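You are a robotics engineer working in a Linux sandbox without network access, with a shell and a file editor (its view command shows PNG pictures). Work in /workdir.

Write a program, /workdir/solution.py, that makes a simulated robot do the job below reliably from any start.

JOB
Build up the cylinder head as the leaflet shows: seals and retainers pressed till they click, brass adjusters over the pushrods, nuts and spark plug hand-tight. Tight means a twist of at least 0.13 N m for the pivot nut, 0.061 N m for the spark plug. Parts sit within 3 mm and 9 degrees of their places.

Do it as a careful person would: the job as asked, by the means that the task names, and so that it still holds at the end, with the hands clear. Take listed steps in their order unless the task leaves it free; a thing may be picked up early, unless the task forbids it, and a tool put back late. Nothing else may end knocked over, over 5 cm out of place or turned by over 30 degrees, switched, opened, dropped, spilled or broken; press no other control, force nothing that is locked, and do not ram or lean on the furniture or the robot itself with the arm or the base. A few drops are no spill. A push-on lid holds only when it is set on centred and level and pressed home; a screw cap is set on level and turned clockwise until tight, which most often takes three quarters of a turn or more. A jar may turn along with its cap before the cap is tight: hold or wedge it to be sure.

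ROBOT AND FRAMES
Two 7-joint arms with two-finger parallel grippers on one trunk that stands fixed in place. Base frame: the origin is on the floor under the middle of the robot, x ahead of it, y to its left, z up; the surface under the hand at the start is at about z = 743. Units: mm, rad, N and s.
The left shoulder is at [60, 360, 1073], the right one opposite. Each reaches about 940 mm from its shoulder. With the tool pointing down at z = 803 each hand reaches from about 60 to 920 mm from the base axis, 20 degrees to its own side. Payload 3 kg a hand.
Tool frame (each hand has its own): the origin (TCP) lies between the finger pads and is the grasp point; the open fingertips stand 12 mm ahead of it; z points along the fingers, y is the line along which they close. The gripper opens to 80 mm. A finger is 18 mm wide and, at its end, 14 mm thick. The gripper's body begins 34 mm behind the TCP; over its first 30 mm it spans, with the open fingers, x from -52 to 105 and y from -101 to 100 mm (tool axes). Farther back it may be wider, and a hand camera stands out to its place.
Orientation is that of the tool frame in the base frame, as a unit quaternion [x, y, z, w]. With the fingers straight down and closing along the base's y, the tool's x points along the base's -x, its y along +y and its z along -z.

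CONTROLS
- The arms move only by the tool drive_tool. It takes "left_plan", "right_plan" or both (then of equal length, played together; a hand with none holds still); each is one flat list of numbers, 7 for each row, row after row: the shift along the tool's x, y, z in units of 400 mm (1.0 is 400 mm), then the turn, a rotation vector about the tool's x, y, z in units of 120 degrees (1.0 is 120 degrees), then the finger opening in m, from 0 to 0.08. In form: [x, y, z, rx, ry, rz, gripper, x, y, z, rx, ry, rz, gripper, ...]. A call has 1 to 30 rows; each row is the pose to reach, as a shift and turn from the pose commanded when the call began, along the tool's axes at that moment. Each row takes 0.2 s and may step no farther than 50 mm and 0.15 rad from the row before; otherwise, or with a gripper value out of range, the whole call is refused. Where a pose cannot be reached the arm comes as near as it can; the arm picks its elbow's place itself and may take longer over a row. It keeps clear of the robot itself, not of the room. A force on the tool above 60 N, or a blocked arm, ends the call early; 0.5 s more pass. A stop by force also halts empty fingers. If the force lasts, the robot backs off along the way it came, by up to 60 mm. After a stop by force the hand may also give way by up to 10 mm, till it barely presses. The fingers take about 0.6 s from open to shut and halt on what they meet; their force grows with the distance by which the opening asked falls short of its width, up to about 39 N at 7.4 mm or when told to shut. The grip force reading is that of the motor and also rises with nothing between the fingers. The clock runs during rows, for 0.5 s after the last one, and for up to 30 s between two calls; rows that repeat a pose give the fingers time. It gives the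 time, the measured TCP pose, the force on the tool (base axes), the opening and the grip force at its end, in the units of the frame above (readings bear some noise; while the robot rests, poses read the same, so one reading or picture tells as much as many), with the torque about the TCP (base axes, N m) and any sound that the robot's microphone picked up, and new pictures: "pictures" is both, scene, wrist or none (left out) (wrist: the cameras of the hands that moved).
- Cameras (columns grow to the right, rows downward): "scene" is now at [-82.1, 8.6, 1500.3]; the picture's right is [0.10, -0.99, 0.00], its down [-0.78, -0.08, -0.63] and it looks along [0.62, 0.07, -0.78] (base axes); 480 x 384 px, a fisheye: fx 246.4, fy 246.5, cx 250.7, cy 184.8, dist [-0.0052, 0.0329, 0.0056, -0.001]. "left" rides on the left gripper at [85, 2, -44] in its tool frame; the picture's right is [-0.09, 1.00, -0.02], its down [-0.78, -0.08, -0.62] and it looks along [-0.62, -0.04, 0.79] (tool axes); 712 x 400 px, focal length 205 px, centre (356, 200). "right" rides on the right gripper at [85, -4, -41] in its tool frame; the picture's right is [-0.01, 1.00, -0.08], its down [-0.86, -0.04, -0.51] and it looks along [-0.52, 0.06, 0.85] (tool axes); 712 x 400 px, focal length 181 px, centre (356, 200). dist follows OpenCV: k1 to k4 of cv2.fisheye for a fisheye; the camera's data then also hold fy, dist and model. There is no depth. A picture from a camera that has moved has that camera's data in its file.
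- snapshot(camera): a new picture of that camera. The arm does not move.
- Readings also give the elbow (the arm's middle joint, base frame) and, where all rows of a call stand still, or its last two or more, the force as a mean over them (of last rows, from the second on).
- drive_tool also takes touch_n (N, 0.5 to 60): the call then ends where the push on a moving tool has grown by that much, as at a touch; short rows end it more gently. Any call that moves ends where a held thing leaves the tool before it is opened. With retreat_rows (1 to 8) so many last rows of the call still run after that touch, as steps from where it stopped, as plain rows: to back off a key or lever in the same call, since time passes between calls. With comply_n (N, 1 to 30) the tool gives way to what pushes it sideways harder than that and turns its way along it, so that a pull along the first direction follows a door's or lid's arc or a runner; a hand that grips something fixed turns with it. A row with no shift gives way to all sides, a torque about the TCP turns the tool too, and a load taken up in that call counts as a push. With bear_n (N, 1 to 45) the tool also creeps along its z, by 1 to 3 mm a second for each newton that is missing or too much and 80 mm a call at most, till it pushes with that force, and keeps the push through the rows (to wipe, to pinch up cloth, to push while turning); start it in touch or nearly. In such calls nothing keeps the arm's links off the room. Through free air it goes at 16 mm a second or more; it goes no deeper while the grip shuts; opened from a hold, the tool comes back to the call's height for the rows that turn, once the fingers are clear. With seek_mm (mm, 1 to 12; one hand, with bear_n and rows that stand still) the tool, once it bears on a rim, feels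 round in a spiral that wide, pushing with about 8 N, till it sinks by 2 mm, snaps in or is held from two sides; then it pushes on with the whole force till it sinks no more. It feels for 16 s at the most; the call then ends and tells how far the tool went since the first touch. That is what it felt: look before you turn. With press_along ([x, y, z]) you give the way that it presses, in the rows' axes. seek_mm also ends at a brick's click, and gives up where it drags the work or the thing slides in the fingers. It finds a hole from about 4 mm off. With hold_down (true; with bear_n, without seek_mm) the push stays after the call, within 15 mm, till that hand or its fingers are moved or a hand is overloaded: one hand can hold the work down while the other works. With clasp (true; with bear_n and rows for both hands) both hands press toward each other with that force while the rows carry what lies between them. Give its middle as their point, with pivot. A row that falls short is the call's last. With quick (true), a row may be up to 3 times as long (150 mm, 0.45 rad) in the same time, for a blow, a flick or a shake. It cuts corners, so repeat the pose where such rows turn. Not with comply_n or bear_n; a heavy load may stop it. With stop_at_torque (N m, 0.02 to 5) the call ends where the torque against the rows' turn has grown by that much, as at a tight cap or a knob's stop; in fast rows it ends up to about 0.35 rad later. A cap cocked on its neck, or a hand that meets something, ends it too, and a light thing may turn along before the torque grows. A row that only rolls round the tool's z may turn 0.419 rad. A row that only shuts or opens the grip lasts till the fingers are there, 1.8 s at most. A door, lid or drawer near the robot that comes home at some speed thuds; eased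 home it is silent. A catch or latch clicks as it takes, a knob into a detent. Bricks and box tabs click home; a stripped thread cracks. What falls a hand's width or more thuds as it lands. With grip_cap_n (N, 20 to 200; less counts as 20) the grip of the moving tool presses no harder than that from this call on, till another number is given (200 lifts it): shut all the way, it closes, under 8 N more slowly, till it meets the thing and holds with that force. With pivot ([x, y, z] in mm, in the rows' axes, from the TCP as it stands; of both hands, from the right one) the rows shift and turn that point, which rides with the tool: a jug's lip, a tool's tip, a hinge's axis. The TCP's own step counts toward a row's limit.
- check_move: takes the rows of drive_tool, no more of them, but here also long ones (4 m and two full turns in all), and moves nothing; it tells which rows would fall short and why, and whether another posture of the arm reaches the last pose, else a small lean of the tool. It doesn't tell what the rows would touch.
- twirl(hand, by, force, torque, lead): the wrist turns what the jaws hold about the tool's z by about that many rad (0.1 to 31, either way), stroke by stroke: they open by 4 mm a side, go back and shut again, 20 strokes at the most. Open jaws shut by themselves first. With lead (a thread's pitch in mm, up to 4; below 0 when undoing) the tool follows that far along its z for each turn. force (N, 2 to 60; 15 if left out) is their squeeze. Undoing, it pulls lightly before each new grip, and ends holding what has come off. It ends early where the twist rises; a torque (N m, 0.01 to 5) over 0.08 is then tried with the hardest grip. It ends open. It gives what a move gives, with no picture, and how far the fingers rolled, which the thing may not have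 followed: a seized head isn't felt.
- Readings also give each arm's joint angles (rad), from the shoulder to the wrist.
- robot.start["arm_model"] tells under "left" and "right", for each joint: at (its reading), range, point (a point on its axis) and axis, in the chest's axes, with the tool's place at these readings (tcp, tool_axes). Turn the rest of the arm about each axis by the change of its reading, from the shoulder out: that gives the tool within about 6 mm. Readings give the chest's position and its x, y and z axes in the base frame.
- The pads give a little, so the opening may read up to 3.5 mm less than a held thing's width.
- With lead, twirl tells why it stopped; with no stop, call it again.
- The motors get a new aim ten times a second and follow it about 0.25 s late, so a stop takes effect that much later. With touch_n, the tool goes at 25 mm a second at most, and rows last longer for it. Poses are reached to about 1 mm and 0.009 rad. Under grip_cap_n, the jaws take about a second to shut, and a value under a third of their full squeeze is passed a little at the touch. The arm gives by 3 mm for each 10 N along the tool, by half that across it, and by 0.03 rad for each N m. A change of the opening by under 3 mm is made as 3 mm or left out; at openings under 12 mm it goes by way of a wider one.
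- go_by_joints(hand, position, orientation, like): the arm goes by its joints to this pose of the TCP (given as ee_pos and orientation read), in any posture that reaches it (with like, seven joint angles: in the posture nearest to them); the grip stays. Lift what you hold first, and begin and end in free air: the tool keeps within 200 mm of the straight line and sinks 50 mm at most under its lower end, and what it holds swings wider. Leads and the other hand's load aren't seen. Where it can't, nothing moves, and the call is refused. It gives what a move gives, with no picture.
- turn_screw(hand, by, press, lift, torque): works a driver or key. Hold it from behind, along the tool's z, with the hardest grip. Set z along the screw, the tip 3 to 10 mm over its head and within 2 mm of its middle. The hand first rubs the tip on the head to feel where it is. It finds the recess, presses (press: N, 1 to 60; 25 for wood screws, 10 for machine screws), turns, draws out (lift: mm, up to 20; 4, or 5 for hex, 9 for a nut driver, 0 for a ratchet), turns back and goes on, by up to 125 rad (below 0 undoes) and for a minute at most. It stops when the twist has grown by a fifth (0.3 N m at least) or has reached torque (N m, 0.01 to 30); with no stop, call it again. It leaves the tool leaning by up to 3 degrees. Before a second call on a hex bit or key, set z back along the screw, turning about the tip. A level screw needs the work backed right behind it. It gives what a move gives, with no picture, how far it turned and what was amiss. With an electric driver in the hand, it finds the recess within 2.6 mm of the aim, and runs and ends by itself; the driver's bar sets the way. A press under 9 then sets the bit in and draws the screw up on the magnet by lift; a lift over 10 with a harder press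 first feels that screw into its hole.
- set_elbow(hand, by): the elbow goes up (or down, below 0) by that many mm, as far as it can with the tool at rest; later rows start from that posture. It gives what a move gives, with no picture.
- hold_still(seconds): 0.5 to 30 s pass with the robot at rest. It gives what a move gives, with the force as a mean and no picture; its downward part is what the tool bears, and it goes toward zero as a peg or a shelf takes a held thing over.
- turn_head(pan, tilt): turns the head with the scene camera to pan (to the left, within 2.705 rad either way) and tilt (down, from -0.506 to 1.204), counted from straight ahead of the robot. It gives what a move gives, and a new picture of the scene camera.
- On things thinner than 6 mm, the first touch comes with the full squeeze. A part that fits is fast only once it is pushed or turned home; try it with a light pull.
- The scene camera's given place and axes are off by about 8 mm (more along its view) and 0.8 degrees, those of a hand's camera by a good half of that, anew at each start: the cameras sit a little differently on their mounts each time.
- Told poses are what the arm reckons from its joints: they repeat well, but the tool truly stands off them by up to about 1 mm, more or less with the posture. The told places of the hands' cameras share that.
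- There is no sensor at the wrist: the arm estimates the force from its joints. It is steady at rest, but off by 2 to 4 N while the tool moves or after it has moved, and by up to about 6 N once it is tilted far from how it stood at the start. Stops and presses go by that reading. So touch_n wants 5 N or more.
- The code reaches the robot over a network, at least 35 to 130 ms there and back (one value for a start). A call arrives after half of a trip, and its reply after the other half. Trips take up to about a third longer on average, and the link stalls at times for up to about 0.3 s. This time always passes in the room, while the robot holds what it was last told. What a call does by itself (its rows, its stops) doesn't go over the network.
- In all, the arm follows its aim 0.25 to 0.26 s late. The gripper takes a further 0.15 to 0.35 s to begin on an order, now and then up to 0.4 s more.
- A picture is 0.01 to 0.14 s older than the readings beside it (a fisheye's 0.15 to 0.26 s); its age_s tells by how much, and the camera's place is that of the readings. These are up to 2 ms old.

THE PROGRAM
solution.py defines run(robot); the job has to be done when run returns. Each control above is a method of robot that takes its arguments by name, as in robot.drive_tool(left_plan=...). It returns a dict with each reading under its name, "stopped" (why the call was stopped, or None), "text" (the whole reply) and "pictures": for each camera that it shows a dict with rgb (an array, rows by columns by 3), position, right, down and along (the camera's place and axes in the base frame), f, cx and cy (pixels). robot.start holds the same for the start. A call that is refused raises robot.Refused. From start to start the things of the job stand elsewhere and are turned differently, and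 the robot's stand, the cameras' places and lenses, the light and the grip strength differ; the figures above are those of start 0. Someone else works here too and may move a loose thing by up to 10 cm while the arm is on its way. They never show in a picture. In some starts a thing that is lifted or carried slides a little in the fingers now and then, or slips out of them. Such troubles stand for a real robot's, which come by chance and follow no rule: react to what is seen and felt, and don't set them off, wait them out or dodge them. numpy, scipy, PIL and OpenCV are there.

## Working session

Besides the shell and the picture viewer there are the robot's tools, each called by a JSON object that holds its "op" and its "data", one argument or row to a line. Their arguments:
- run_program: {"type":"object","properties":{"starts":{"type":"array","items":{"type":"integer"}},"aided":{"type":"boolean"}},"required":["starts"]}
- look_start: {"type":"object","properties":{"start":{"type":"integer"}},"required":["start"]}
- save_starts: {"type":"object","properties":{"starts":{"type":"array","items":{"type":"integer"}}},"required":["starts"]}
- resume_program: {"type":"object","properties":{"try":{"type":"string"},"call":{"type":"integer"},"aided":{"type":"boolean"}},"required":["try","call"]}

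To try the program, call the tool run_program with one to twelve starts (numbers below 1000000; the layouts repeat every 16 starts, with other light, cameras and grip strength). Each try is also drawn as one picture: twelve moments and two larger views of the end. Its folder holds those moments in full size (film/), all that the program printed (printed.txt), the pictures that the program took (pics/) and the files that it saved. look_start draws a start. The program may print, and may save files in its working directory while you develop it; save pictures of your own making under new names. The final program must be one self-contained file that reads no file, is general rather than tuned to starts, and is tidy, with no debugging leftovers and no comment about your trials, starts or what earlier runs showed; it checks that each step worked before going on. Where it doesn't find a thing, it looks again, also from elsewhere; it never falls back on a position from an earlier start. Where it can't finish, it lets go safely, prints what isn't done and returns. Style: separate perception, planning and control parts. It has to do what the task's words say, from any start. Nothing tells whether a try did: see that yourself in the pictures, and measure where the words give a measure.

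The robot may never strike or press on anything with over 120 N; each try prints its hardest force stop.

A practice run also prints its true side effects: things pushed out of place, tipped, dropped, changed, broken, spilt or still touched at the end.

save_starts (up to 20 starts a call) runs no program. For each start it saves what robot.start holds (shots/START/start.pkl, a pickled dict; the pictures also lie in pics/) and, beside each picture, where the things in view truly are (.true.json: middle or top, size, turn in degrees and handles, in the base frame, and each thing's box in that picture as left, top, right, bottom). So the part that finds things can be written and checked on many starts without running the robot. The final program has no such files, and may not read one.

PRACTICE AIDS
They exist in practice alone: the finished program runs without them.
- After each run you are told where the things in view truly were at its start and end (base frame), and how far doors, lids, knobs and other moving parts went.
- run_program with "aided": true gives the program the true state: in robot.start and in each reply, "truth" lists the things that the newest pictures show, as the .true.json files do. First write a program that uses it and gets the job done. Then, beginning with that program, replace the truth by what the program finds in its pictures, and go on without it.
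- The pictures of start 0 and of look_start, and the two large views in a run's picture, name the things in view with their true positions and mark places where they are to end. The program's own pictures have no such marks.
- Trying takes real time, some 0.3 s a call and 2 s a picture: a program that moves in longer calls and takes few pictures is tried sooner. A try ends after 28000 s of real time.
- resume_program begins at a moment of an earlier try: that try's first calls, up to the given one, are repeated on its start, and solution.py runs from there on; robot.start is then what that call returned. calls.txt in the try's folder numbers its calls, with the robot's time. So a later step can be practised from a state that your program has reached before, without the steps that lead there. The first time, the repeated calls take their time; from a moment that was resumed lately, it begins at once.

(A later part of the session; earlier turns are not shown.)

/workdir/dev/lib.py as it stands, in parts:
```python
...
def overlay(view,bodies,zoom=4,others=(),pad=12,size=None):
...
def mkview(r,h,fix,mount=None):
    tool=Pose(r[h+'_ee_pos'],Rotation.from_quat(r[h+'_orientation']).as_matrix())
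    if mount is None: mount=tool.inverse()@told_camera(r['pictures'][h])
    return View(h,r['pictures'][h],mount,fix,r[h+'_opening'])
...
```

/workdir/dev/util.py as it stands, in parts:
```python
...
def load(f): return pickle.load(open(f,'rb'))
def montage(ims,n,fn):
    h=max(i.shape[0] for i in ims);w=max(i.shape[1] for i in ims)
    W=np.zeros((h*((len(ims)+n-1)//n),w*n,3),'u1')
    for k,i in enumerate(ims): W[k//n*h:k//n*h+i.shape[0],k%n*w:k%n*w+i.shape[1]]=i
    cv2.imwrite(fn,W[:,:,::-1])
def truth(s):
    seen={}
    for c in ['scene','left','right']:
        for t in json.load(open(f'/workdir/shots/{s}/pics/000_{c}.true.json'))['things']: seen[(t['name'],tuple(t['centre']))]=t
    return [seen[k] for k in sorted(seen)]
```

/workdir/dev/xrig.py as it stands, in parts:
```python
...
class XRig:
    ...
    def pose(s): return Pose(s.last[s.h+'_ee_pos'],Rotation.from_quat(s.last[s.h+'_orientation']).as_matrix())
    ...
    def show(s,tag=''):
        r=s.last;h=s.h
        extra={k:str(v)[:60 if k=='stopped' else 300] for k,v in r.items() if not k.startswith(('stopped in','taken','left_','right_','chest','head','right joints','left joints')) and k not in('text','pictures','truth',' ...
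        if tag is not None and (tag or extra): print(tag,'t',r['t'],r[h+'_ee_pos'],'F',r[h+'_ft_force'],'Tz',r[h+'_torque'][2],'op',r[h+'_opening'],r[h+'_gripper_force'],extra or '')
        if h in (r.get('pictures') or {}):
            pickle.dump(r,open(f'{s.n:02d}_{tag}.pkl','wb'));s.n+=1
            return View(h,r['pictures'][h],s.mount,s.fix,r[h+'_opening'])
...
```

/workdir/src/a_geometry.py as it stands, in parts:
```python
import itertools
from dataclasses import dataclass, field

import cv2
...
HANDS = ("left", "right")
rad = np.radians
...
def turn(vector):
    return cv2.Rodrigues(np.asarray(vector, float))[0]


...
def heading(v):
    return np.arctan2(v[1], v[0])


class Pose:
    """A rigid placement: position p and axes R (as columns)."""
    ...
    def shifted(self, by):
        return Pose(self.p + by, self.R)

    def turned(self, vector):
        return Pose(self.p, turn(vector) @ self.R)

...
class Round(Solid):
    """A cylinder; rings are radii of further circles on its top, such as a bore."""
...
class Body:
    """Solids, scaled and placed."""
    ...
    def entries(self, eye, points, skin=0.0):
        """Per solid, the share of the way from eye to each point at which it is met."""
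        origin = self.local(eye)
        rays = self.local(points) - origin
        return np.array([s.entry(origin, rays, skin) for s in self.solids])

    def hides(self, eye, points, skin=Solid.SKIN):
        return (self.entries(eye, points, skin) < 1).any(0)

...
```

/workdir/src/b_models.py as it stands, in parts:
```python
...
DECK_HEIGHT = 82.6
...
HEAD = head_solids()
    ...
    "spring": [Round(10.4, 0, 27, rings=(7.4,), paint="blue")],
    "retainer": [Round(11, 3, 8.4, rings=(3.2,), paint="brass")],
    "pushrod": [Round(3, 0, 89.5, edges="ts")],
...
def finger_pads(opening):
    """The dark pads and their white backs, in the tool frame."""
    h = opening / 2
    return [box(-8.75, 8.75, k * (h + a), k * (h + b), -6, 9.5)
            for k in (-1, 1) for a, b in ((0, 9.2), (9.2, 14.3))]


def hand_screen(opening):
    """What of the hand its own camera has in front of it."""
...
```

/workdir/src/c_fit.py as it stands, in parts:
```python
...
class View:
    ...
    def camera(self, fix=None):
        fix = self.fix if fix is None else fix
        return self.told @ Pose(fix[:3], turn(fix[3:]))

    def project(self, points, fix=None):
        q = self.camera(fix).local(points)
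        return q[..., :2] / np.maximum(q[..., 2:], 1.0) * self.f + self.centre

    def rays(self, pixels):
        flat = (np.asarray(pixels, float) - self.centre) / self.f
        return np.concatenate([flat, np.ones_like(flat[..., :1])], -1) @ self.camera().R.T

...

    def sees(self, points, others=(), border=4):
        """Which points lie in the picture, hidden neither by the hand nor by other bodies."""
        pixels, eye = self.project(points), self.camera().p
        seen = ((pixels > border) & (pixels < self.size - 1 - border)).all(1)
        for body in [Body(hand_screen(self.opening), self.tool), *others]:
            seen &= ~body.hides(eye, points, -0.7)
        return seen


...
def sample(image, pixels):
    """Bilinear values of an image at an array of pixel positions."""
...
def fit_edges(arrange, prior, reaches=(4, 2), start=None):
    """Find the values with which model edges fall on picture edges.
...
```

```bash
cd /workdir && cat dev/lib.py dev/util.py dev/xrig.py dev/mk.sh
```

```text
import glob,pickle,json,os,sys,time
for _f in sorted(glob.glob('/workdir/src/*.py')): exec(compile(open(_f).read(),_f,'exec'))
from util import load,montage,truth
np.set_printoptions(suppress=True,linewidth=170,precision=3)
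def overlay(view,bodies,zoom=4,others=(),pad=12,size=None):
    T=[Trace(view,b,2,others) for b in bodies]
    px=np.concatenate([t.pixels for t in T])
    if not len(px): px=view.project(bodies[0].pose.p[None])
    lo=np.clip(px.min(0)-pad,0,view.size-10).astype(int);hi=np.clip(px.max(0)+pad,lo+8,view.size).astype(int)
    if size: zoom=size/max(hi-lo)
    im=cv2.resize(view.rgb[lo[1]:hi[1],lo[0]:hi[0]],None,fx=zoom,fy=zoom,interpolation=cv2.INTER_CUBIC)
    for t in T:
        m,w=t.match(np.zeros(len(t.pixels)),0.6)
        for p,ww in zip(t.pixels,w):
            q=((p-lo+.5)*zoom-.5)
            cv2.circle(im,(int(q[0]*16),int(q[1]*16)),14,(0,255,255) if ww>.4 else (255,0,0),-1,cv2.LINE_AA,4)
    return np.ascontiguousarray(im[::-1,::-1])
def mkview(r,h,fix,mount=None):
    tool=Pose(r[h+'_ee_pos'],Rotation.from_quat(r[h+'_orientation']).as_matrix())
    if mount is None: mount=tool.inverse()@told_camera(r['pictures'][h])
    return View(h,r['pictures'][h],mount,fix,r[h+'_opening'])
def meanmount(rs,h):
    ms=[Pose(r[h+'_ee_pos'],Rotation.from_quat(r[h+'_orientation']).as_matrix()).inverse()@told_camera(r['pictures'][h]) for r in rs]
    return Pose(np.mean([m.p for m in ms],0),Rotation.from_matrix([m.R for m in ms]).mean().as_matrix())
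import pickle,cv2,numpy as np,json,glob
from scipy.spatial.transform import Rotation as Rot
def camR(p): return np.stack([p['right'],p['down'],p['along']],1)
def ray(p,u,v):
    d=camR(p)@np.array([(u-p['cx'])/p['f'],(v-p['cy'])/p['f'],1]); return np.array(p['position']),d/np.linalg.norm(d)
def tri(rays):
    A=np.zeros((3,3));b=np.zeros(3)
    for o,d in rays:
        M=np.eye(3)-np.outer(d,d);A+=M;b+=M@o
    return np.linalg.solve(A,b)
def load(f): return pickle.load(open(f,'rb'))
def montage(ims,n,fn):
    h=max(i.shape[0] for i in ims);w=max(i.shape[1] for i in ims)
    W=np.zeros((h*((len(ims)+n-1)//n),w*n,3),'u1')
    for k,i in enumerate(ims): W[k//n*h:k//n*h+i.shape[0],k%n*w:k%n*w+i.shape[1]]=i
    cv2.imwrite(fn,W[:,:,::-1])
def truth(s):
    seen={}
    for c in ['scene','left','right']:
        for t in json.load(open(f'/workdir/shots/{s}/pics/000_{c}.true.json'))['things']: seen[(t['name'],tuple(t['centre']))]=t
    return [seen[k] for k in sorted(seen)]
import pickle
np.set_printoptions(suppress=True,linewidth=170,precision=2)
class XRig:
    def __init__(s,robot,h,fix,mount):
        s.robot=robot;s.h=h;s.last=robot.start;s.op=80;s.fix=np.array(fix);s.mount=mount;s.n=0
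    def pose(s): return Pose(s.last[s.h+'_ee_pos'],Rotation.from_quat(s.last[s.h+'_orientation']).as_matrix())
    def flat(s,poses):
        b=s.pose().inverse();f=[]
        for p in poses:
            d=b@p; f+=[*(d.p/400),*(turn_vector(d.R)/rad(120)),s.op/1000]
        return [float(x) for x in f]
    def raw(s,rows,tag='',pic=False,op=None,**kw):
        if op is not None: s.op=op
        R=s.pose().R
        f=[float(x) for r in rows for x in [*(R.T@np.array(r[:3],float)/400),0,0,(r[3] if len(r)>3 else 0)/rad(120),s.op/1000]]
        s.last=s.robot.drive_tool(**{s.h+'_plan':f},pictures='wrist' if pic else 'none',**kw); return s.show(tag)
    def go(s,*way,op=None,pic=False,step=40,tag='',hold=0,**kw):
        if op is not None: s.op=op
        a=s.pose();rows=[]
        for b in way:
            n=max(1,int(np.ceil(max(norm(b.p-a.p)/step,norm(turn_vector(b.R@a.R.T))/.13))))
            rows+=[a.toward(b,(i+1)/n) for i in range(n)];a=b
        rows+=[a]*hold
        while rows:
            part,rows=rows[:20],rows[20:]
            s.last=s.robot.drive_tool(**{s.h+'_plan':s.flat(part)},pictures='wrist' if pic and not rows else 'none',**kw)
            if s.last['stopped']: break
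        return s.show(tag)
    def settle(s,goal,tol=0.25,n=5):
        for i in range(n):
            e=goal.p-s.pose().p
            if norm(e[:2])<tol and abs(e[2])<2*tol: break
            s.raw([e*0.8]*2,tag=None)
        print('  settled',i,goal.p-s.pose().p)
    def snap(s,tag=''):
        r=s.robot.snapshot(camera=s.h); s.last={**s.last,**r}; return s.show(tag)
    def show(s,tag=''):
        r=s.last;h=s.h
        extra={k:str(v)[:60 if k=='stopped' else 300] for k,v in r.items() if not k.startswith(('stopped in','taken','left_','right_','chest','head','right joints','left joints')) and k not in('text','pictures','truth','t','arm_model') and v is not None}
        if tag is not None and (tag or extra): print(tag,'t',r['t'],r[h+'_ee_pos'],'F',r[h+'_ft_force'],'Tz',r[h+'_torque'][2],'op',r[h+'_opening'],r[h+'_gripper_force'],extra or '')
        if h in (r.get('pictures') or {}):
            pickle.dump(r,open(f'{s.n:02d}_{tag}.pkl','wb'));s.n+=1
            return View(h,r['pictures'][h],s.mount,s.fix,r[h+'_opening'])
def fitpart(views,kind,p,R,scale,prior=(3,3,.3,.1),others=()):
    def body(v): return Body(SHAPES[kind],Pose(np.array(p)+v[:3],turn(Z*v[3])@R),scale)
    f=fit_edges(lambda v:[(w,body(v),None,others) for w in views],prior,(4,2,1.5))
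    print('  fit',kind,body(f.values).pose.p,f.values[3],f.sigma,np.round(f.support,2)); return body(f.values)
def fithead(views,head):
    def body(v): return Body(HEAD,head.pose.shifted(v),head.scale)
    f=fit_edges(lambda v:[(w,body(v),None,()) for w in views],(1,1,1),(2,1.5))
    print('  head',f.values,f.sigma,np.round(f.support,2)); return body(f.values)
HEAD1=Body(HEAD,Pose([496.69,25.62,820.95],turn(Z*rad(2.497))),1.032); TZ=735.7
def rig1(robot):
    g=XRig(robot,'right',[0.557,-2.948,3.791,2.401e-3,4.107e-3,1.169e-3],Pose([93.209,-5.196,-51.656],turn([-0.4877,-0.4612,1.4931])))
    g.op=80 if robot.start['right_gripper_force']<5 and robot.start['right_opening']>79 else robot.start['right_opening'] if robot.start['right_gripper_force']<5 else 0
    return g
def yawed(a): return turn(Z*rad(a))@DOWN
def pick(g,kind,xy,tip,yaw=0,pyaw=0,cap=200,z0=TZ,op=35):
    R=yawed(yaw); top=z0+SHAPES[kind][0].z1
    g.go(g.pose().at_height(max(940,g.pose().p[2])),Pose([*xy,940],R),op=op)
    v1=g.go(Pose([*xy,top+45],R).shifted(-R[:,0]*25),pic=True,tag='look',hold=1)
    b=fitpart([v1],kind,[*xy,z0],turn(Z*rad(pyaw)),1.032,others=[HEAD1])
    goal=Pose([*b.pose.p[:2],z0+tip+12],R)
    g.go(goal.at_height(top+20),goal,step=15); g.settle(goal)
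    v2=g.snap('at')
    b=fitpart([v1,v2],kind,b.pose.p,b.pose.R,1.032,(1,1,1,.05))
    v3=g.raw([[0,0,0]]*2,op=0,tag='shut',pic=True,grip_cap_n=cap)
    b=fitpart([v3],kind,b.pose.p,b.pose.R,1.032,(1,1,.01,.05))
    print('  in hand',v3.tool.local(b.pose.p))
    v4=g.go(g.pose().shifted(Z*(40 if kind!='pushrod' else 60)),pic=True,tag='lift',hold=1)
    q=v4.tool@v3.tool.inverse()@b.pose
    b=fitpart([v4],kind,q.p,q.R,1.032,(1,1,.01,.05))
    rel=v4.tool.inverse()@b.pose; print('  in hand',rel.p)
    return rel
def over(g,rel,spot,gap=4,yaw=2.5):
    R=yawed(yaw); P=HEAD1.place(spot)
    goal=Pose(P+Z*gap-R@rel.p,R); zc=max(940,900+rel.p[2])
    g.go(g.pose().at_height(zc),goal.at_height(zc)); v=g.go(goal,step=20,pic=True,tag='over',hold=1)
    P=fithead([v],HEAD1).place(spot)
    goal=Pose(P+Z*gap-v.tool.R@rel.p,R); g.settle(goal); print('  goal',goal.p,'tilt',turn_vector(g.pose().R@R.T)*1000); return goal
def tr(g,name): print('  TRUTH',[(t['centre'],t['yaw'],t['tilt'],t['foot_top_z']) for t in g.last['truth'] if name in t['name']])
#!/bin/bash
cd /workdir; cat src/a_geometry.py src/b_models.py src/c_fit.py dev/xrig.py dev/$1.py > solution.py
```

View /workdir/start0/pics/000_scene.png

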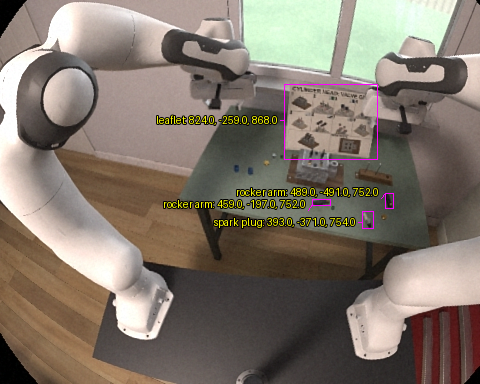

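```bash
cd /workdir && cat dev/t1.py dev/v1.py; cat dev/e6.py dev/e7.py; python3 -c "
import sys; sys.path.insert(0,'dev')
from util import *
for t in truth(4): print(t)
"
```

```text
from lib import *
ims=[]
for s in (0,1,2,5,7,9,12,13):
  d=load(f'../shots/{s}/start.pkl')
  for h in HANDS:
    v=mkview(d,h,np.zeros(6))
    c=(np.array(d['left_ee_pos'])+d['right_ee_pos'])/2
    yy,xx=np.meshgrid(np.arange(c[1]+480,c[1]-480,-2.5),np.arange(950,250,-2.5))
    P=np.dstack([xx,yy,0*xx+750]); im=sample(v.rgb,v.project(P)); ok=v.sees(P.reshape(-1,3)).reshape(xx.shape); im[~ok]=0
    L=np.log(cv2.GaussianBlur(im.astype('f4'),(0,0),1)+4); g=L[...,1]-L[...,0]
    if h=='right' or s in(1,2): pass
    ims+=[im,cv2.applyColorMap(np.clip(g*250+128,0,255).astype('u1'),cv2.COLORMAP_JET)[...,::-1]] if (h=='right')!=(s in(1,2,9)) else []
montage(ims,4,'../v/a.png')
from util import *
np.set_printoptions(suppress=True,linewidth=150,precision=2)
class V:
    def __init__(s,p,x):
        R=camR(p); s.o=p['position']+R@x[:3]; s.R=R@Rot.from_rotvec(x[3:6]).as_matrix(); s.f=p['f']; s.c=np.array([p['cx']-.5,p['cy']-.5]); s.rgb=p['rgb']
    def proj(s,X):
        q=(X-s.o)@s.R; return q[...,:2]/q[...,2:]*s.f+s.c
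    def ray(s,u,v,rot=True):
        if rot: u,v=711-u,399-v
        d=s.R@np.r_[(np.array([u,v])-s.c)/s.f,1]; return s.o,d/np.linalg.norm(d)
    def ortho(s,O,a,b,ra,rb,res,grid=10):
        A,B=np.meshgrid(np.arange(ra[0],ra[1],res),np.arange(rb[1],rb[0],-res))
        uv=s.proj(O+A[...,None]*a+B[...,None]*b).astype('f4')
        im=cv2.remap(s.rgb,uv[...,0],uv[...,1],cv2.INTER_CUBIC)
        o=im.copy()
        for t in range(int(np.ceil(ra[0]/grid))*grid,int(ra[1]),grid):
            x=int(round((t-ra[0])/res));cv2.line(o,(x,0),(x,im.shape[0]),(255,255,0));cv2.putText(im,str(t),(x+1,10),0,0.35,(255,0,0));cv2.putText(o,str(t),(x+1,10),0,0.35,(255,0,0))
        for t in range(int(np.ceil(rb[0]/grid))*grid,int(rb[1]),grid):
            y=int(round((rb[1]-t)/res));cv2.line(o,(0,y),(im.shape[1],y),(255,255,0));cv2.putText(im,str(t),(0,y-1),0,0.35,(255,0,0));cv2.putText(o,str(t),(0,y-1),0,0.35,(255,0,0))
        return cv2.addWeighted(im,.8,o,.2,0)
fs=sorted(glob.glob('/workdir/runs/003_start1/*.pkl'))
x1=np.load('/workdir/dev/x1b.npy')
Vs=[V(list(load(f)['pictures'].values())[0],x1) for f in fs]
def M(k,u,v): return Vs[k].ray(u-k%4*400+156,v-(k%16)//4*300+100)
def run(robot):
    g=rig1(robot)
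    for tq in (0.3,0.45,0.8):
        g.last=robot.twirl(hand='right',by=1.5,force=25,torque=tq,lead=1.0); g.show('twirl %g'%tq)
        g.snap('look'); tr(g,'nut')
    def lying(a): return turn(Z*rad(a))@turn(Y*rad(90))@turn(Z*rad(90))
    R=yawed(3)
    g.go(g.pose().at_height(950),Pose([640,-350,950],R),op=45)
    v=g.go(Pose([660,-350,820],R),pic=True,tag='look',hold=1)
    b=fitpart([v],'plug',[659,-348,746.4],lying(183),1.032)
    goal=Pose(b.place([0,0,42]),R).at_height(TZ+15)
    g.go(goal.shifted(Z*30),goal,step=15); g.raw([[0,0,0]]*2,op=0,tag='shut',pic=True)
    put=Pose([420,-330,TZ+14],yawed(180))
    g.go(goal.at_height(860),put.at_height(860),put.shifted(Z*8)); g.go(put,step=3,touch_n=6,tag='put')
    g.raw([[0,0,0]]*2,op=40); g.go(put.at_height(830)); R=turn(Y*rad(45))@DOWN
    g.go(Pose([420,-330,830],yawed(90)))
    v=g.go(Pose([420,-330,830],DOWN),Pose([420,-330,790],R),pic=True,tag='l2',hold=1); tr(g,'plug')
    b=fitpart([v],'plug',[420-43,-330,746.4],lying(0),1.032)
    R=turn(Z*heading(b.pose.R[:,2]))@R
    goal=Pose(b.place([0,0,47]),R).at_height(TZ+16)
    g.go(goal,step=10,touch_n=8,tag='down'); g.settle(goal)
    v=g.raw([[0,0,0]]*2,op=0,tag='grip',pic=True)
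    b=fitpart([v],'plug',b.pose.p,b.pose.R,1.032,(1,1,.2,.03)); rel=v.tool.inverse()@b.pose
    g.go(goal.at_height(900))
    R=turn(Z*rad(60))@turn(Y*rad(-45))@DOWN
    P=HEAD1.place([0,PLUG_Y,BOSS_TOP]); goal=Pose(P+4*Z-R@rel.p,R)
    g.go(Pose([420,-330,940],R),goal.at_height(940)); v=g.go(goal,step=20,pic=True,tag='over',hold=1); tr(g,'plug')
    P=fithead([v],HEAD1).place([0,PLUG_Y,BOSS_TOP]); goal=Pose(P+4*Z-v.tool.R@rel.p,R); g.settle(goal)
    g.go(goal.shifted(-Z*20),step=2,touch_n=6,tag='in',pic=True); tr(g,'plug')
    g.raw([[0,0,0]]*2,op=30,tag='open'); g.go(g.pose().shifted(Z*60),pic=True,tag='out'); tr(g,'plug')
    g.go(Pose(P+Z*110,yawed(60)))
    g.go(Pose(P+Z*57,yawed(60)),step=15,pic=True,tag='re'); g.settle(Pose(P+Z*57,yawed(60))); tr(g,'plug')
    for by,tq in ((6.28,0.1),(31,0.1),(2,0.2),(2,0.3),(2,0.6)):
        g.last=robot.twirl(hand='right',by=by,force=25,torque=tq,lead=1.25); g.show('twirl %g'%tq)
        g.snap('tw'); tr(g,'plug')
def run(robot):
    g=rig1(robot)
    for by,tq in ((15,0.07),(1.5,0.1),(1.5,0.14),(1.5,0.2),(1.5,0.3)):
        g.last=robot.twirl(hand='right',by=by,force=25,torque=tq,lead=1.29); g.show('twirl %g'%tq)
        g.snap(None); tr(g,'plug')
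    g.go(g.pose().at_height(960),op=80)
    try:
        g.last=robot.go_by_joints(hand='right',position=[430,-250,1000],orientation=[0,1,0,0]); g.show('joints')
    except robot.Refused as e: print(e)
    cmd=Pose([430,-250,1000],DOWN); rng=np.random.default_rng(0)
    def mv(goal,step=45,hold=0):
        nonlocal cmd
        n=max(1,int(np.ceil(max(norm(goal.p-cmd.p)/step,norm(turn_vector(goal.R@cmd.R.T))/.14))));f=[]
        for i in range(n+hold):
            d=cmd.inverse()@cmd.toward(goal,min(1,(i+1)/n)); f+=[*(d.p/400),*(turn_vector(d.R)/rad(120)),.08]
        g.last=robot.drive_tool(right_plan=[float(x) for x in f]); cmd=goal
        return np.r_[g.pose().p-cmd.p,turn_vector(g.pose().R@cmd.R.T)*1000]
    for i in range(8):
        a=mv(Pose([rng.uniform(400,620),rng.uniform(-400,-150),990],yawed(rng.uniform(-30,60))))
        b=mv(cmd.shifted(-40*Z),20); c=mv(cmd.shifted(-6*Z),2); d=mv(cmd,hold=8)
        print(a[:3],b[:3],c[:3],d.round(1))
    L=XRig(robot,'left',[0]*6,None); L.op=40
    L.go(Pose([400,130,1040],DOWN))
    R=turn(Z*rad(90))@turn(Y*rad(-55))@DOWN
    for z in(1080,1150): g.go(Pose([400,-10,z],R),pic=True,tag='hand',hold=1)
    L.go(Pose([400,130,1040],yawed(-90)));L.go(Pose([400,80,1040],yawed(-90)))
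    g.go(Pose([400,-10,1120],R),pic=True,tag='hand',hold=1)
    L.go(Pose([400,160,1040],yawed(-90)),Pose([400,160,1040],yawed(0)),Pose([400,160,1040],yawed(75)))
    g.go(Pose([400,-10,1120],R),pic=True,tag='hand',hold=1)
{'name': 'pivot nut', 'centre': [552.0, -84.0, 748.0], 'size': [13.0, 15.0, 12.0], 'yaw': 31.0, 'tilt': 0, 'foot_top_z': [741.0, 754.0], 'box': [479, 173, 489, 182]}
{'name': 'pivot nut', 'centre': [558.0, 10.0, 748.0], 'size': [13.0, 15.0, 12.0], 'yaw': -115.0, 'tilt': 0, 'foot_top_z': [741.0, 754.0], 'box': [520, 175, 531, 183]}
{'name': 'pushrod', 'centre': [698.0, -429.0, 788.0], 'size': [6.0, 6.0, 85.0], 'yaw': 83.0, 'tilt': 1, 'foot_top_z': [745.0, 830.0], 'box': [323, 239, 327, 261]}
{'name': 'pushrod', 'centre': [709.0, -360.0, 788.0], 'size': [6.0, 6.0, 85.0], 'yaw': 96.0, 'tilt': 1, 'foot_top_z': [745.0, 830.0], 'box': [353, 234, 358, 263]}
{'name': 'rocker arm', 'centre': [493.0, -186.0, 750.0], 'size': [15.0, 62.0, 17.0], 'yaw': -139.0, 'tilt': 0, 'foot_top_z': [741.0, 758.0], 'box': [427, 140, 460, 165]}
{'name': 'rocker arm', 'centre': [500.0, -459.0, 750.0], 'size': [15.0, 62.0, 17.0], 'yaw': -145.0, 'tilt': 0, 'foot_top_z': [741.0, 758.0], 'box': [288, 147, 316, 171]}
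{'name': 'spark plug', 'centre': [470.0, -270.0, 751.0], 'size': [20.0, 23.0, 66.0], 'yaw': -9.0, 'tilt': 90, 'foot_top_z': [741.0, 761.0], 'box': [396, 123, 411, 159]}
{'name': 'spring retainer', 'centre': [593.0, -564.0, 745.0], 'size': [21.0, 21.0, 8.0], 'yaw': -14.0, 'tilt': 0, 'foot_top_z': [742.0, 749.0], 'box': [253, 194, 264, 204]}
{'name': 'spring retainer', 'centre': [623.0, 58.0, 745.0], 'size': [21.0, 21.0, 8.0], 'yaw': -110.0, 'tilt': 0, 'foot_top_z': [742.0, 749.0], 'box': [526, 197, 538, 206]}
{'name': 'stem seal', 'centre': [459.0, -344.0, 747.0], 'size': [12.0, 12.0, 10.0], 'yaw': -128.0, 'tilt': 0, 'foot_top_z': [741.0, 752.0], 'box': [359, 132, 366, 140]}
{'name': 'valve spring', 'centre': [507.0, -106.0, 754.0], 'size': [20.0, 20.0, 25.0], 'yaw': 97.0, 'tilt': 0, 'foot_top_z': [741.0, 767.0], 'box': [475, 152, 491, 167]}
{'name': 'valve spring', 'centre': [726.0, -303.0, 754.0], 'size': [20.0, 20.0, 25.0], 'yaw': 171.0, 'tilt': 0, 'foot_top_z': [741.0, 767.0], 'box': [373, 235, 382, 248]}
```

{"op": "save_starts", "data": {
  "starts": [16,17,18,19,20,21,22,23,24,25,26,27,28,29,30,31,32,33,34,35]
}}

```text
shots/16: start.pkl, pics/000_scene.true.json, pics/000_right.true.json, pics/000_left.true.json
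shots/17: start.pkl, pics/000_scene.true.json, pics/000_right.true.json, pics/000_left.true.json
shots/18: start.pkl, pics/000_scene.true.json, pics/000_right.true.json, pics/000_left.true.json
shots/19: start.pkl, pics/000_scene.true.json, pics/000_right.true.json, pics/000_left.true.json
shots/20: start.pkl, pics/000_scene.true.json, pics/000_right.true.json, pics/000_left.true.json
shots/21: start.pkl, pics/000_scene.true.json, pics/000_right.true.json, pics/000_left.true.json
shots/22: start.pkl, pics/000_scene.true.json, pics/000_right.true.json, pics/000_left.true.json
shots/23: start.pkl, pics/000_scene.true.json, pics/000_right.true.json, pics/000_left.true.json
shots/24: start.pkl, pics/000_scene.true.json, pics/000_right.true.json, pics/000_left.true.json
shots/25: start.pkl, pics/000_scene.true.json, pics/000_right.true.json, pics/000_left.true.json
shots/26: start.pkl, pics/000_scene.true.json, pics/000_right.true.json, pics/000_left.true.json
shots/27: start.pkl, pics/000_scene.true.json, pics/000_right.true.json, pics/000_left.true.json
shots/28: start.pkl, pics/000_scene.true.json, pics/000_right.true.json, pics/000_left.true.json
shots/29: start.pkl, pics/000_scene.true.json, pics/000_right.true.json, pics/000_left.true.json
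shots/30: start.pkl, pics/000_scene.true.json, pics/000_right.true.json, pics/000_left.true.json
shots/31: start.pkl, pics/000_scene.true.json, pics/000_right.true.json, pics/000_left.true.json
shots/32: start.pkl, pics/000_scene.true.json, pics/000_right.true.json, pics/000_left.true.json
shots/33: start.pkl, pics/000_scene.true.json, pics/000_right.true.json, pics/000_left.true.json
shots/34: start.pkl, pics/000_scene.true.json, pics/000_right.true.json, pics/000_left.true.json
shots/35: start.pkl, pics/000_scene.true.json, pics/000_right.true.json, pics/000_left.true.json
```

{"op": "save_starts", "data": {
  "starts": [36,37,38,39,40,41,42,43,44,45,46,47]
}}

```text
shots/36: start.pkl, pics/000_scene.true.json, pics/000_right.true.json, pics/000_left.true.json
shots/37: start.pkl, pics/000_scene.true.json, pics/000_right.true.json, pics/000_left.true.json
shots/38: start.pkl, pics/000_scene.true.json, pics/000_right.true.json, pics/000_left.true.json
shots/39: start.pkl, pics/000_scene.true.json, pics/000_right.true.json, pics/000_left.true.json
shots/40: start.pkl, pics/000_scene.true.json, pics/000_right.true.json, pics/000_left.true.json
shots/41: start.pkl, pics/000_scene.true.json, pics/000_right.true.json, pics/000_left.true.json
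shots/42: start.pkl, pics/000_scene.true.json, pics/000_right.true.json, pics/000_left.true.json
shots/43: start.pkl, pics/000_scene.true.json, pics/000_right.true.json, pics/000_left.true.json
shots/44: start.pkl, pics/000_scene.true.json, pics/000_right.true.json, pics/000_left.true.json
shots/45: start.pkl, pics/000_scene.true.json, pics/000_right.true.json, pics/000_left.true.json
shots/46: start.pkl, pics/000_scene.true.json, pics/000_right.true.json, pics/000_left.true.json
shots/47: start.pkl, pics/000_scene.true.json, pics/000_right.true.json, pics/000_left.true.json
```

```bash
cd /workdir/dev && python3 -c "
from lib import *
for s in [0,16,32,1,17,33,5,21,37,7,23,39]:
    d=load(f'../shots/{s}/start.pkl'); T=truth(s)
    print(s,d['left_ee_pos'],d['right_ee_pos'],[(t['name'][:8],t['centre'],t['yaw'],t['size'][2]) for t in T if t['name'] in('leaflet','spark plug')])
for s in range(48):
    d=load(f'../shots/{s}/start.pkl'); print(s,d['left_ee_pos'],d['right_ee_pos'],d['left_orientation'],d['right_orientation'], sorted(set(t['name'] for t in truth(s))-{'leaflet','pivot nut','pushrod','rocker arm','spark plug','spring retainer','stem seal','valve spring'}), [(t['name'],t['tilt']) for t in truth(s) if t['tilt']>3 and t['name']!='spark plug'])
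"
```

```text
0 [587.9, 161.8, 1057.9] [519.0, -350.1, 1082.8] [('leaflet', [824.0, -259.0, 868.0], -91.0, 250.0), ('spark pl', [393.0, -371.0, 754.0], 16.0, 69.0)]
16 [563.1, 155.8, 1046.0] [561.8, -312.5, 1093.3] [('leaflet', [824.0, -259.0, 868.0], -91.0, 250.0), ('spark pl', [393.0, -371.0, 754.0], 16.0, 69.0)]
32 [407.0, 53.4, 1097.8] [564.8, -386.2, 1107.4] [('leaflet', [824.0, -259.0, 868.0], -91.0, 250.0), ('spark pl', [393.0, -371.0, 754.0], 16.0, 69.0)]
1 [599.7, 180.3, 1115.4] [469.1, -292.3, 1119.5] [('leaflet', [740.0, -10.0, 859.0], -87.0, 247.0), ('spark pl', [623.0, -350.0, 746.0], -177.0, 72.0)]
17 [592.0, 235.7, 1129.9] [633.2, -274.3, 1047.2] [('leaflet', [740.0, -10.0, 859.0], -87.0, 247.0), ('spark pl', [623.0, -350.0, 746.0], -177.0, 72.0)]
33 [647.8, 238.3, 1041.6] [518.7, -274.1, 1040.2] [('leaflet', [740.0, -10.0, 859.0], -87.0, 247.0), ('spark pl', [623.0, -350.0, 746.0], -177.0, 72.0)]
5 [592.1, 243.5, 1036.0] [550.7, -277.4, 1043.9] [('leaflet', [912.0, -147.0, 862.0], -92.0, 249.0), ('spark pl', [670.0, -247.0, 765.0], -44.0, 67.0)]
21 [666.6, 200.9, 1068.6] [444.5, -271.2, 1081.8] [('spark pl', [670.0, -246.0, 765.0], -44.0, 67.0)]
37 [587.1, 188.2, 1039.6] [540.3, -303.8, 1116.5] [('spark pl', [670.0, -246.0, 765.0], -44.0, 67.0)]
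7 [334.1, 37.6, 1135.6] [569.6, -391.9, 1144.5] [('spark pl', [586.0, -448.0, 748.0], 67.0, 71.0)]
23 [675.3, 119.3, 1110.3] [448.0, -300.4, 1071.2] [('spark pl', [586.0, -448.0, 748.0], 67.0, 71.0)]
39 [406.3, 59.5, 1050.2] [555.9, -392.9, 1083.0] [('leaflet', [867.0, -221.0, 864.0], -107.0, 253.0), ('spark pl', [586.0, -448.0, 748.0], 67.0, 71.0)]
0 [587.9, 161.8, 1057.9] [519.0, -350.1, 1082.8] [0.0, 1.0, 0.0, 0.0] [-0.001, 1.0, -0.001, -0.001] [] []
1 [599.7, 180.3, 1115.4] [469.1, -292.3, 1119.5] [0.0, 1.0, 0.0, 0.0] [0.0, 1.0, 0.0, 0.0] [] []
2 [559.0, 157.9, 1086.1] [608.5, -241.5, 1056.7] [0.0, 1.0, 0.0, 0.0] [-0.002, 1.0, 0.0, 0.0] [] []
3 [567.7, 162.8, 1138.4] [584.1, -321.9, 1095.7] [-0.001, 1.0, 0.0, 0.0] [-0.001, 1.0, -0.001, 0.0] [] []
4 [334.4, 33.2, 1141.2] [413.6, -386.4, 1090.6] [0.0, 1.0, 0.0, 0.0] [0.0, 1.0, 0.0, -0.001] [] []
5 [592.1, 243.5, 1036.0] [550.7, -277.4, 1043.9] [0.0, 1.0, 0.0, -0.001] [-0.003, 1.0, -0.002, 0.001] [] []
6 [408.6, -44.5, 1095.4] [451.6, -513.9, 1127.6] [-0.001, 1.0, 0.0, 0.0] [0.0, 1.0, 0.0, 0.0] [] []
7 [334.1, 37.6, 1135.6] [569.6, -391.9, 1144.5] [0.002, 1.0, 0.0, 0.002] [0.0, 1.0, 0.0, 0.0] [] []
8 [669.1, 168.5, 1053.4] [469.8, -217.8, 1074.3] [0.0, 1.0, 0.0, 0.0] [0.0, 1.0, 0.0, 0.0] [] []
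9 [395.7, 358.8, 1050.2] [407.9, -42.9, 1097.2] [0.0, 1.0, 0.0, 0.0] [0.001, 1.0, -0.001, -0.001] [] []
10 [559.4, 181.8, 1092.4] [430.2, -283.7, 1065.2] [0.0, 1.0, 0.0, 0.0] [0.0, 1.0, 0.0, 0.0] [] []
11 [388.5, 381.0, 1068.5] [654.9, -48.8, 1126.1] [0.0, 1.0, 0.0, 0.0] [0.0, 1.0, 0.0, 0.0] [] []
12 [476.8, 271.3, 1083.7] [407.0, -55.2, 1084.6] [0.0, 1.0, 0.0, -0.001] [0.0, 1.0, -0.001, 0.0] [] []
13 [485.8, 455.5, 1137.3] [407.6, -51.7, 1100.9] [0.0, 1.0, -0.001, -0.001] [0.0, 1.0, 0.0, 0.0] [] []
14 [583.3, 10.1, 1150.5] [428.6, -406.7, 1123.4] [0.0, 1.0, 0.0, 0.0] [0.0, 1.0, 0.0, 0.0] [] []
15 [407.1, 51.5, 1075.5] [434.5, -307.1, 1137.3] [0.0, 1.0, 0.0, 0.0] [0.0, 1.0, 0.0, 0.0] [] []
16 [563.1, 155.8, 1046.0] [561.8, -312.5, 1093.3] [0.0, 1.0, 0.0, 0.0] [0.0, 1.0, 0.0, 0.0] [] []
17 [592.0, 235.7, 1129.9] [633.2, -274.3, 1047.2] [0.001, 1.0, 0.0, 0.001] [0.0, 1.0, 0.0, 0.0] [] []
18 [498.5, 183.6, 1100.6] [630.0, -241.7, 1133.7] [0.0, 1.0, 0.0, 0.0] [0.001, 1.0, 0.0, -0.002] [] []
19 [508.2, 101.4, 1118.0] [452.9, -352.1, 1049.8] [0.0, 1.0, 0.0, 0.0] [0.001, 1.0, 0.0, -0.001] [] []
20 [331.6, 52.3, 1140.4] [424.7, -349.5, 1145.2] [0.0, 1.0, 0.0, 0.0] [0.001, 1.0, 0.0, 0.0] [] []
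21 [666.6, 200.9, 1068.6] [444.5, -271.2, 1081.8] [0.001, 1.0, 0.001, 0.0] [0.0, 1.0, 0.0, 0.0] [] []
22 [675.1, 28.8, 1063.6] [379.2, -403.5, 1108.7] [0.0, 1.0, 0.0, 0.0] [0.0, 1.0, 0.0, 0.0] [] []
23 [675.3, 119.3, 1110.3] [448.0, -300.4, 1071.2] [0.0, 1.0, 0.0, 0.0] [0.0, 1.0, 0.0, 0.0] [] []
24 [577.2, 240.6, 1038.1] [577.1, -255.5, 1076.8] [0.0, 1.0, 0.001, -0.001] [0.0, 1.0, 0.0, 0.0] [] []
25 [408.0, 324.7, 1121.1] [531.4, -100.5, 1089.6] [0.0, 1.0, 0.0, 0.0] [0.0, 1.0, 0.0, 0.0] [] []
26 [672.4, 153.6, 1085.7] [527.1, -331.3, 1134.4] [-0.001, 1.0, 0.0, 0.0] [-0.002, 1.0, -0.001, -0.001] [] []
27 [338.1, 408.3, 1127.5] [569.9, 31.8, 1080.9] [-0.001, 1.0, 0.0, 0.0] [0.0, 1.0, 0.0, 0.0] [] []
28 [462.7, 396.7, 1111.5] [674.4, -93.7, 1118.9] [0.0, 1.0, 0.0, 0.0] [0.0, 1.0, 0.0, 0.0] [] []
29 [351.2, 392.9, 1101.3] [610.5, -29.4, 1113.3] [0.0, 1.0, 0.0, 0.0] [0.0, 1.0, 0.0, 0.0] [] []
30 [485.4, -8.0, 1105.6] [390.7, -341.3, 1124.1] [0.0, 1.0, 0.0, 0.0] [0.0, 1.0, -0.002, 0.0] [] []
31 [538.8, 116.2, 1102.2] [585.6, -380.1, 1115.2] [0.0, 1.0, 0.0, 0.001] [0.0, 1.0, 0.0, 0.0] [] []
32 [407.0, 53.4, 1097.8] [564.8, -386.2, 1107.4] [-0.001, 1.0, 0.0, -0.001] [0.003, 1.0, 0.001, -0.001] [] []
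33 [647.8, 238.3, 1041.6] [518.7, -274.1, 1040.2] [0.0, 1.0, 0.0, 0.0] [0.0, 1.0, -0.001, 0.0] [] []
34 [522.6, 193.2, 1090.7] [542.2, -230.0, 1078.2] [0.001, 1.0, 0.0, 0.0] [0.001, 1.0, 0.001, -0.001] [] []
35 [650.1, 189.6, 1100.9] [458.5, -300.6, 1088.0] [0.001, 1.0, 0.0, 0.0] [0.0, 1.0, 0.0, 0.0] [] []
36 [485.3, 4.9, 1106.8] [452.7, -333.9, 1048.0] [0.0, 1.0, 0.0, 0.0] [0.0, 1.0, 0.0, 0.0] [] []
37 [587.1, 188.2, 1039.6] [540.3, -303.8, 1116.5] [0.001, 1.0, 0.0, 0.0] [0.0, 1.0, 0.0, 0.001] [] []
38 [483.9, 29.9, 1075.5] [402.8, -488.4, 1106.9] [0.001, 1.0, 0.0, 0.0] [0.0, 1.0, 0.0, -0.001] [] []
39 [406.3, 59.5, 1050.2] [555.9, -392.9, 1083.0] [0.0, 1.0, 0.0, 0.0] [0.0, 1.0, 0.0, 0.0] [] []
40 [493.7, 153.5, 1128.4] [521.5, -292.1, 1143.5] [0.0, 1.0, -0.001, 0.0] [0.0, 1.0, -0.001, 0.0] [] []
41 [514.3, 430.6, 1073.6] [588.2, -91.1, 1135.4] [0.0, 1.0, 0.0, 0.0] [-0.001, 1.0, 0.0, 0.0] [] []
42 [582.8, 184.8, 1112.9] [511.0, -367.7, 1060.4] [-0.001, 1.0, 0.0, 0.0] [0.0, 1.0, -0.001, 0.0] [] []
43 [435.7, 449.3, 1078.3] [484.9, 20.7, 1127.8] [0.0, 1.0, 0.0, -0.001] [0.001, 1.0, 0.0, 0.0] [] []
44 [414.6, 315.0, 1121.9] [504.9, -149.4, 1060.5] [0.0, 1.0, 0.0, -0.001] [0.0, 1.0, 0.0, -0.001] [] []
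45 [430.8, 488.8, 1069.3] [407.8, -47.9, 1058.0] [0.0, 1.0, -0.001, -0.001] [0.0, 1.0, 0.0, 0.0] [] []
46 [598.8, -4.0, 1112.9] [493.4, -390.8, 1156.0] [0.0, 1.0, 0.0, 0.0] [0.001, 1.0, 0.0, 0.0] [] []
47 [408.4, 41.3, 1048.5] [423.0, -294.3, 1094.0] [0.0, 1.0, 0.0, 0.0] [0.0, 1.0, 0.0, 0.0] [] []
```

```bash
cd /workdir && python3 - <<'E'
import re
p='src/b_models.py'; s=open(p).read()
s=s.replace('Round(11, 3, 8.4, rings=(3.2,), paint="brass")','Round(11, 0, 8.4, rings=(3.2,), paint="brass")')
open(p,'w').write(s)
p='src/a_geometry.py'; s=open(p).read()
s=s.replace("from dataclasses import dataclass, field\n","from dataclasses import dataclass, field, replace\nfrom functools import cached_property\n")
open(p,'w').write(s)
p='src/c_fit.py'; s=open(p).read()
s=s.replace('''    def sees(self, points''','''    @cached_property
    def free(self):
        """Mask of the pixels in which the hand itself does not show."""
        columns, rows = self.size
        coarse = np.dstack(np.meshgrid(np.arange(1.5, columns, 4), np.arange(1.5, rows, 4)))
        eye = self.camera().p
        far = eye + 300 * self.rays(coarse.reshape(-1, 2))
        hidden = Body(hand_screen(self.opening), self.tool).hides(eye, far, -2.5)
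        hidden = cv2.resize(hidden.reshape(coarse.shape[:2]).astype(np.float32), (columns, rows))
        return np.pad(hidden[1:-1, 1:-1] < 0.1, 1)

    @cached_property
    def light(self):
        """Logarithm of the colours, so that shade only adds a constant."""
        return np.log(cv2.GaussianBlur(self.rgb.astype(np.float32), (0, 0), 0.7) + 6)

    def sees(self, points''')
open(p,'w').write(s)
E
cat > src/d_scene.py <<'E'
# ======================================================================================
# Perception: the fixed things of the scene
# ======================================================================================

TABLE_GUESS = 743.0
WARMTH = {"table": 0.0, "wood": 1.0, "brass": 0.9, "metal": 0.35, "black": 0.3}


def paint_probes(solids, foot, step, margin=22):
    """Points on and round a model that show from its front, with how reddish each should be."""
    body = Body(solids, Pose())
    rim = np.concatenate([s.corners for s in solids if isinstance(s, Prism)])
    xs, ys = (np.arange(a - margin, b + margin, step) for a, b in zip(rim.min(0), rim.max(0)))
    ground = np.array([(x, y, foot) for x in xs for y in ys])
    eye = np.array([-1500.0, 0.0, 4000.0])
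    shares = np.vstack([body.entries(eye, ground), np.ones(len(ground))])
    points = eye + (ground - eye) * shares.min(0)[:, None]
    warmth = np.array([WARMTH[s.paint] for s in solids] + [WARMTH["table"]])[shares.argmin(0)]
    hidden = [body.hides(np.array([-220.0, y, 300.0]), points) for y in (-120, 120)]
    shown = ~np.any(hidden, 0)
    return points[shown], warmth[shown]


def search_by_paint(views, probes, spots, yaws, count):
    """The count best poses, among a grid of spots and yaws, at which the probes' colours show."""
    points, expected = probes
    score = np.zeros((len(yaws), *spots.shape[:2]))
    for view in views:
        warmth = np.where(view.free, view.light[..., 0] - view.light[..., 1], np.nan)
        for i, yaw in enumerate(yaws):
            seen = sample(warmth, view.project(spots[:, :, None] + points @ turn(Z * yaw).T))
            known = np.isfinite(seen)
            seen, n = np.nan_to_num(seen), known.sum(-1) + 1e-6
            mean_seen, mean_expected = seen.sum(-1) / n, known @ expected / n
            together = seen @ expected / n - mean_seen * mean_expected
            spread_seen = (seen ** 2).sum(-1) / n - mean_seen ** 2 + 0.05 ** 2
            spread_expected = known @ expected ** 2 / n - mean_expected ** 2 + 0.15 ** 2
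            likeness = np.maximum(together, 0) / np.sqrt(spread_seen * spread_expected)
            score[i] += likeness ** 3 * n / len(points)
    peaks = np.argwhere(score == ndimage.maximum_filter(score, 3))
    peaks = sorted(map(tuple, peaks), key=lambda i: -score[i])[:count]
    return [Pose(spots[i[1:]], turn(Z * yaws[i[0]])) for i in peaks]


def grid(xs, ys, z):
    x, y = np.meshgrid(xs, ys, indexing="ij")
    return np.dstack([x, y, np.full(x.shape, z)])


def adjusted(body, values):
    """A body shifted by values[:3], turned about z by values[3] and grown by values[4]."""
    shift, (yaw, growth) = values[:3], np.append(values, (0, 0))[3:5]
    return Body(body.solids, body.pose.shifted(shift).turned(Z * yaw), body.scale + growth)


MOUNT_ERROR = (3, 3, 5, 0.006, 0.006, 0.006)


def fit_head(views, head, prior, reaches):
    """Fit the head's place and size together with the errors of the cameras' mounts."""
    fixes = {view.hand: view.fix for view in views}

    def fixes_of(values):
        return dict(zip(fixes, values[5:].reshape(-1, 6)))

    def arrange(values):
        body, fix = adjusted(head, values[:5]), fixes_of(values)
        return ([(v, body, fix[v.hand], ()) for v in views]
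                + [(v, Body(finger_pads(v.opening), v.tool), fix[v.hand], None) for v in views])

    start = np.concatenate([np.zeros(5), *fixes.values()])
    fit = fit_edges(arrange, tuple(prior) + MOUNT_ERROR * len(fixes), reaches, start)
    support = np.average(fit.support[:len(views)], weights=np.add(fit.shown[:len(views)], 0.02))
    return adjusted(head, fit.values[:5]), fixes_of(fit.values), support


def find_head(views):
    spots = grid(np.arange(380, 900, 11), np.arange(-620, 620, 11), TABLE_GUESS + DECK_HEIGHT)
    probes = paint_probes(HEAD, -DECK_HEIGHT, 16)
    poses = search_by_paint(views, probes, spots, rad(np.arange(-48, 49, 8)), 3)
    fits = [fit_head(views, Body(HEAD, pose), (10, 10, 8, 0.1, 0.04), (8, 6, 4, 3, 2)) for pose in poses]
    return poses,fits
E
cat > dev/t2.py <<'E'
from lib import *
ims=[]
for s in map(int,sys.argv[1:]):
    d=load(f'../shots/{s}/start.pkl'); t=time.time()
    V=[mkview(d,h,np.zeros(6)) for h in HANDS]
    poses,fits=find_head(V)
    print(s,'%.1fs'%(time.time()-t),' | '.join('%s %.0f -> %s %.1f s%.3f sup %.2f'%(p.p[:2],np.degrees(heading(p.R[:,0])),f[0].pose.p.round(),np.degrees(heading(f[0].pose.R[:,0])),f[0].scale,f[2]) for p,f in zip(poses,fits)))
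    b,fx,_=max(fits,key=lambda f:f[2])
    for v in V: v.fix[:]=fx[v.hand]; ims.append(overlay(v,[b],size=240))
montage(ims,8,'../v/a.png')
E
cd dev && python3 t2.py $(seq 0 15)
```

```text
0 2.1s [ 611. -180.] -8 -> [ 608. -178.  820.] -8.8 s1.016 sup 0.49 | [ 809. -334.] 0 -> [ 809. -342.  822.] -1.1 s0.995 sup 0.21 | [ 809. -290.] 0 -> [ 798. -288.  824.] -0.9 s0.930 sup 0.25
1 1.8s [501.  29.] 0 -> [495.  27. 820.] 3.3 s1.047 sup 0.44 | [732. -59.] 0 -> [731. -55. 825.] 9.3 s1.120 sup 0.23 | [732. -37.] 0 -> [732. -34. 825.] 3.5 s1.038 sup 0.23
2 1.7s [589.  40.] 16 -> [588.  41. 824.] 14.3 s1.039 sup 0.38 | [776.  51.] 16 -> [778.  50. 809.] 15.8 s1.005 sup 0.20 | [ 743. -158.] 8 -> [ 743. -156.  814.] 7.5 s0.944 sup 0.15
3 1.7s [644. -92.] -8 -> [640. -93. 815.] -4.0 s0.952 sup 0.41 | [ 842. -224.] 0 -> [ 843. -228.  813.] -1.3 s0.964 sup 0.24 | [ 842. -180.] 0 -> [ 835. -175.  823.] -0.1 s0.918 sup 0.24
4 1.6s [ 699. -158.] -8 -> [ 694. -159.  816.] -6.7 s0.949 sup 0.64 | [ 897. -235.] -16 -> [ 889. -223.  814.] -2.1 s0.953 sup 0.31 | [ 754. -433.] -8 -> [ 732. -414.  822.] -6.6 s0.914 sup 0.15
5 1.6s [ 699. -125.] -8 -> [ 694. -129.  816.] -6.6 s0.962 sup 0.54 | [666. 458.] 0 -> [664. 452. 820.] -3.0 s0.978 sup 0.13 | [ 897. -191.] 0 -> [ 890. -189.  821.] -0.9 s1.042 sup 0.20
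6 1.5s [ 622. -312.] -32 -> [ 626. -316.  821.] -33.5 s1.060 sup 0.34 | [ 754. -554.] -32 -> [ 761. -559.  806.] -28.7 s0.981 sup 0.30 | [ 545. -334.] 48 -> [ 562. -339.  808.] 48.8 s1.024 sup 0.23
7 1.5s [ 622. -158.] -8 -> [ 626. -161.  829.] -9.1 s1.017 sup 0.59 | [ 842. -257.] -16 -> [ 852. -261.  824.] -17.1 s1.078 sup 0.21 | [ 831. -290.] -16 -> [ 818. -290.  818.] -9.8 s0.885 sup 0.26
8 1.4s [721.   7.] 0 -> [714.   3. 827.] 0.8 s0.941 sup 0.45 | [710. 568.] 0 -> [708. 568. 828.] 2.9 s0.959 sup 0.05 | [732. 590.] -8 -> [729. 591. 830.] -7.8 s0.972 sup 0.05
9 1.5s [589. 139.] 16 -> [596. 126. 809.] 14.3 s0.975 sup 0.55 | [578. 172.] 16 -> [583. 164. 816.] 14.7 s0.970 sup 0.31 | [831.  51.] 8 -> [830.  58. 821.] 11.8 s0.977 sup 0.28
10 1.6s [ 578. -103.] -8 -> [ 576. -107.  816.] -4.2 s1.025 sup 0.40 | [633. 458.] -8 -> [637. 474. 806.] -5.1 s0.912 sup 0.13 | [ 776. -213.] 0 -> [ 781. -217.  824.] 3.9 s1.090 sup 0.20
11 1.6s [655. 183.] 8 -> [654. 192. 817.] 10.2 s1.048 sup 0.59 | [644. 205.] 8 -> [638. 198. 830.] 9.6 s0.991 sup 0.44 | [864. 205.] 16 -> [854. 204. 820.] 19.9 s0.938 sup 0.25
12 1.6s [743.  29.] -8 -> [750.  28. 823.] -4.0 s1.055 sup 0.49 | [ 820. -246.] 0 -> [ 822. -265.  820.] -3.3 s1.006 sup 0.12 | [ 831. -268.] 16 -> [ 821. -279.  825.] 20.4 s0.994 sup 0.09
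13 1.7s [589. 106.] 16 -> [594. 113. 827.] 13.5 s1.047 sup 0.50 | [732. -81.] 8 -> [747. -73. 822.] 14.6 s0.983 sup 0.17 | [ 743. -125.] 16 -> [ 745. -123.  823.] 14.6 s0.929 sup 0.16
14 1.8s [ 578. -147.] -8 -> [ 578. -145.  831.] -9.5 s0.974 sup 0.31 | [ 589. -125.] -8 -> [ 591. -139.  837.] -10.5 s1.057 sup 0.48 | [ 820. -169.] -8 -> [ 806. -169.  824.] -0.4 s0.920 sup 0.23
15 1.6s [611. -81.] 0 -> [611. -86. 819.] -2.4 s0.953 sup 0.66 | [479. 502.] 0 -> [483. 500. 831.] -2.1 s0.962 sup 0.15 | [ 699. -323.] -8 -> [ 697. -305.  826.] -4.0 s0.951 sup 0.17
```

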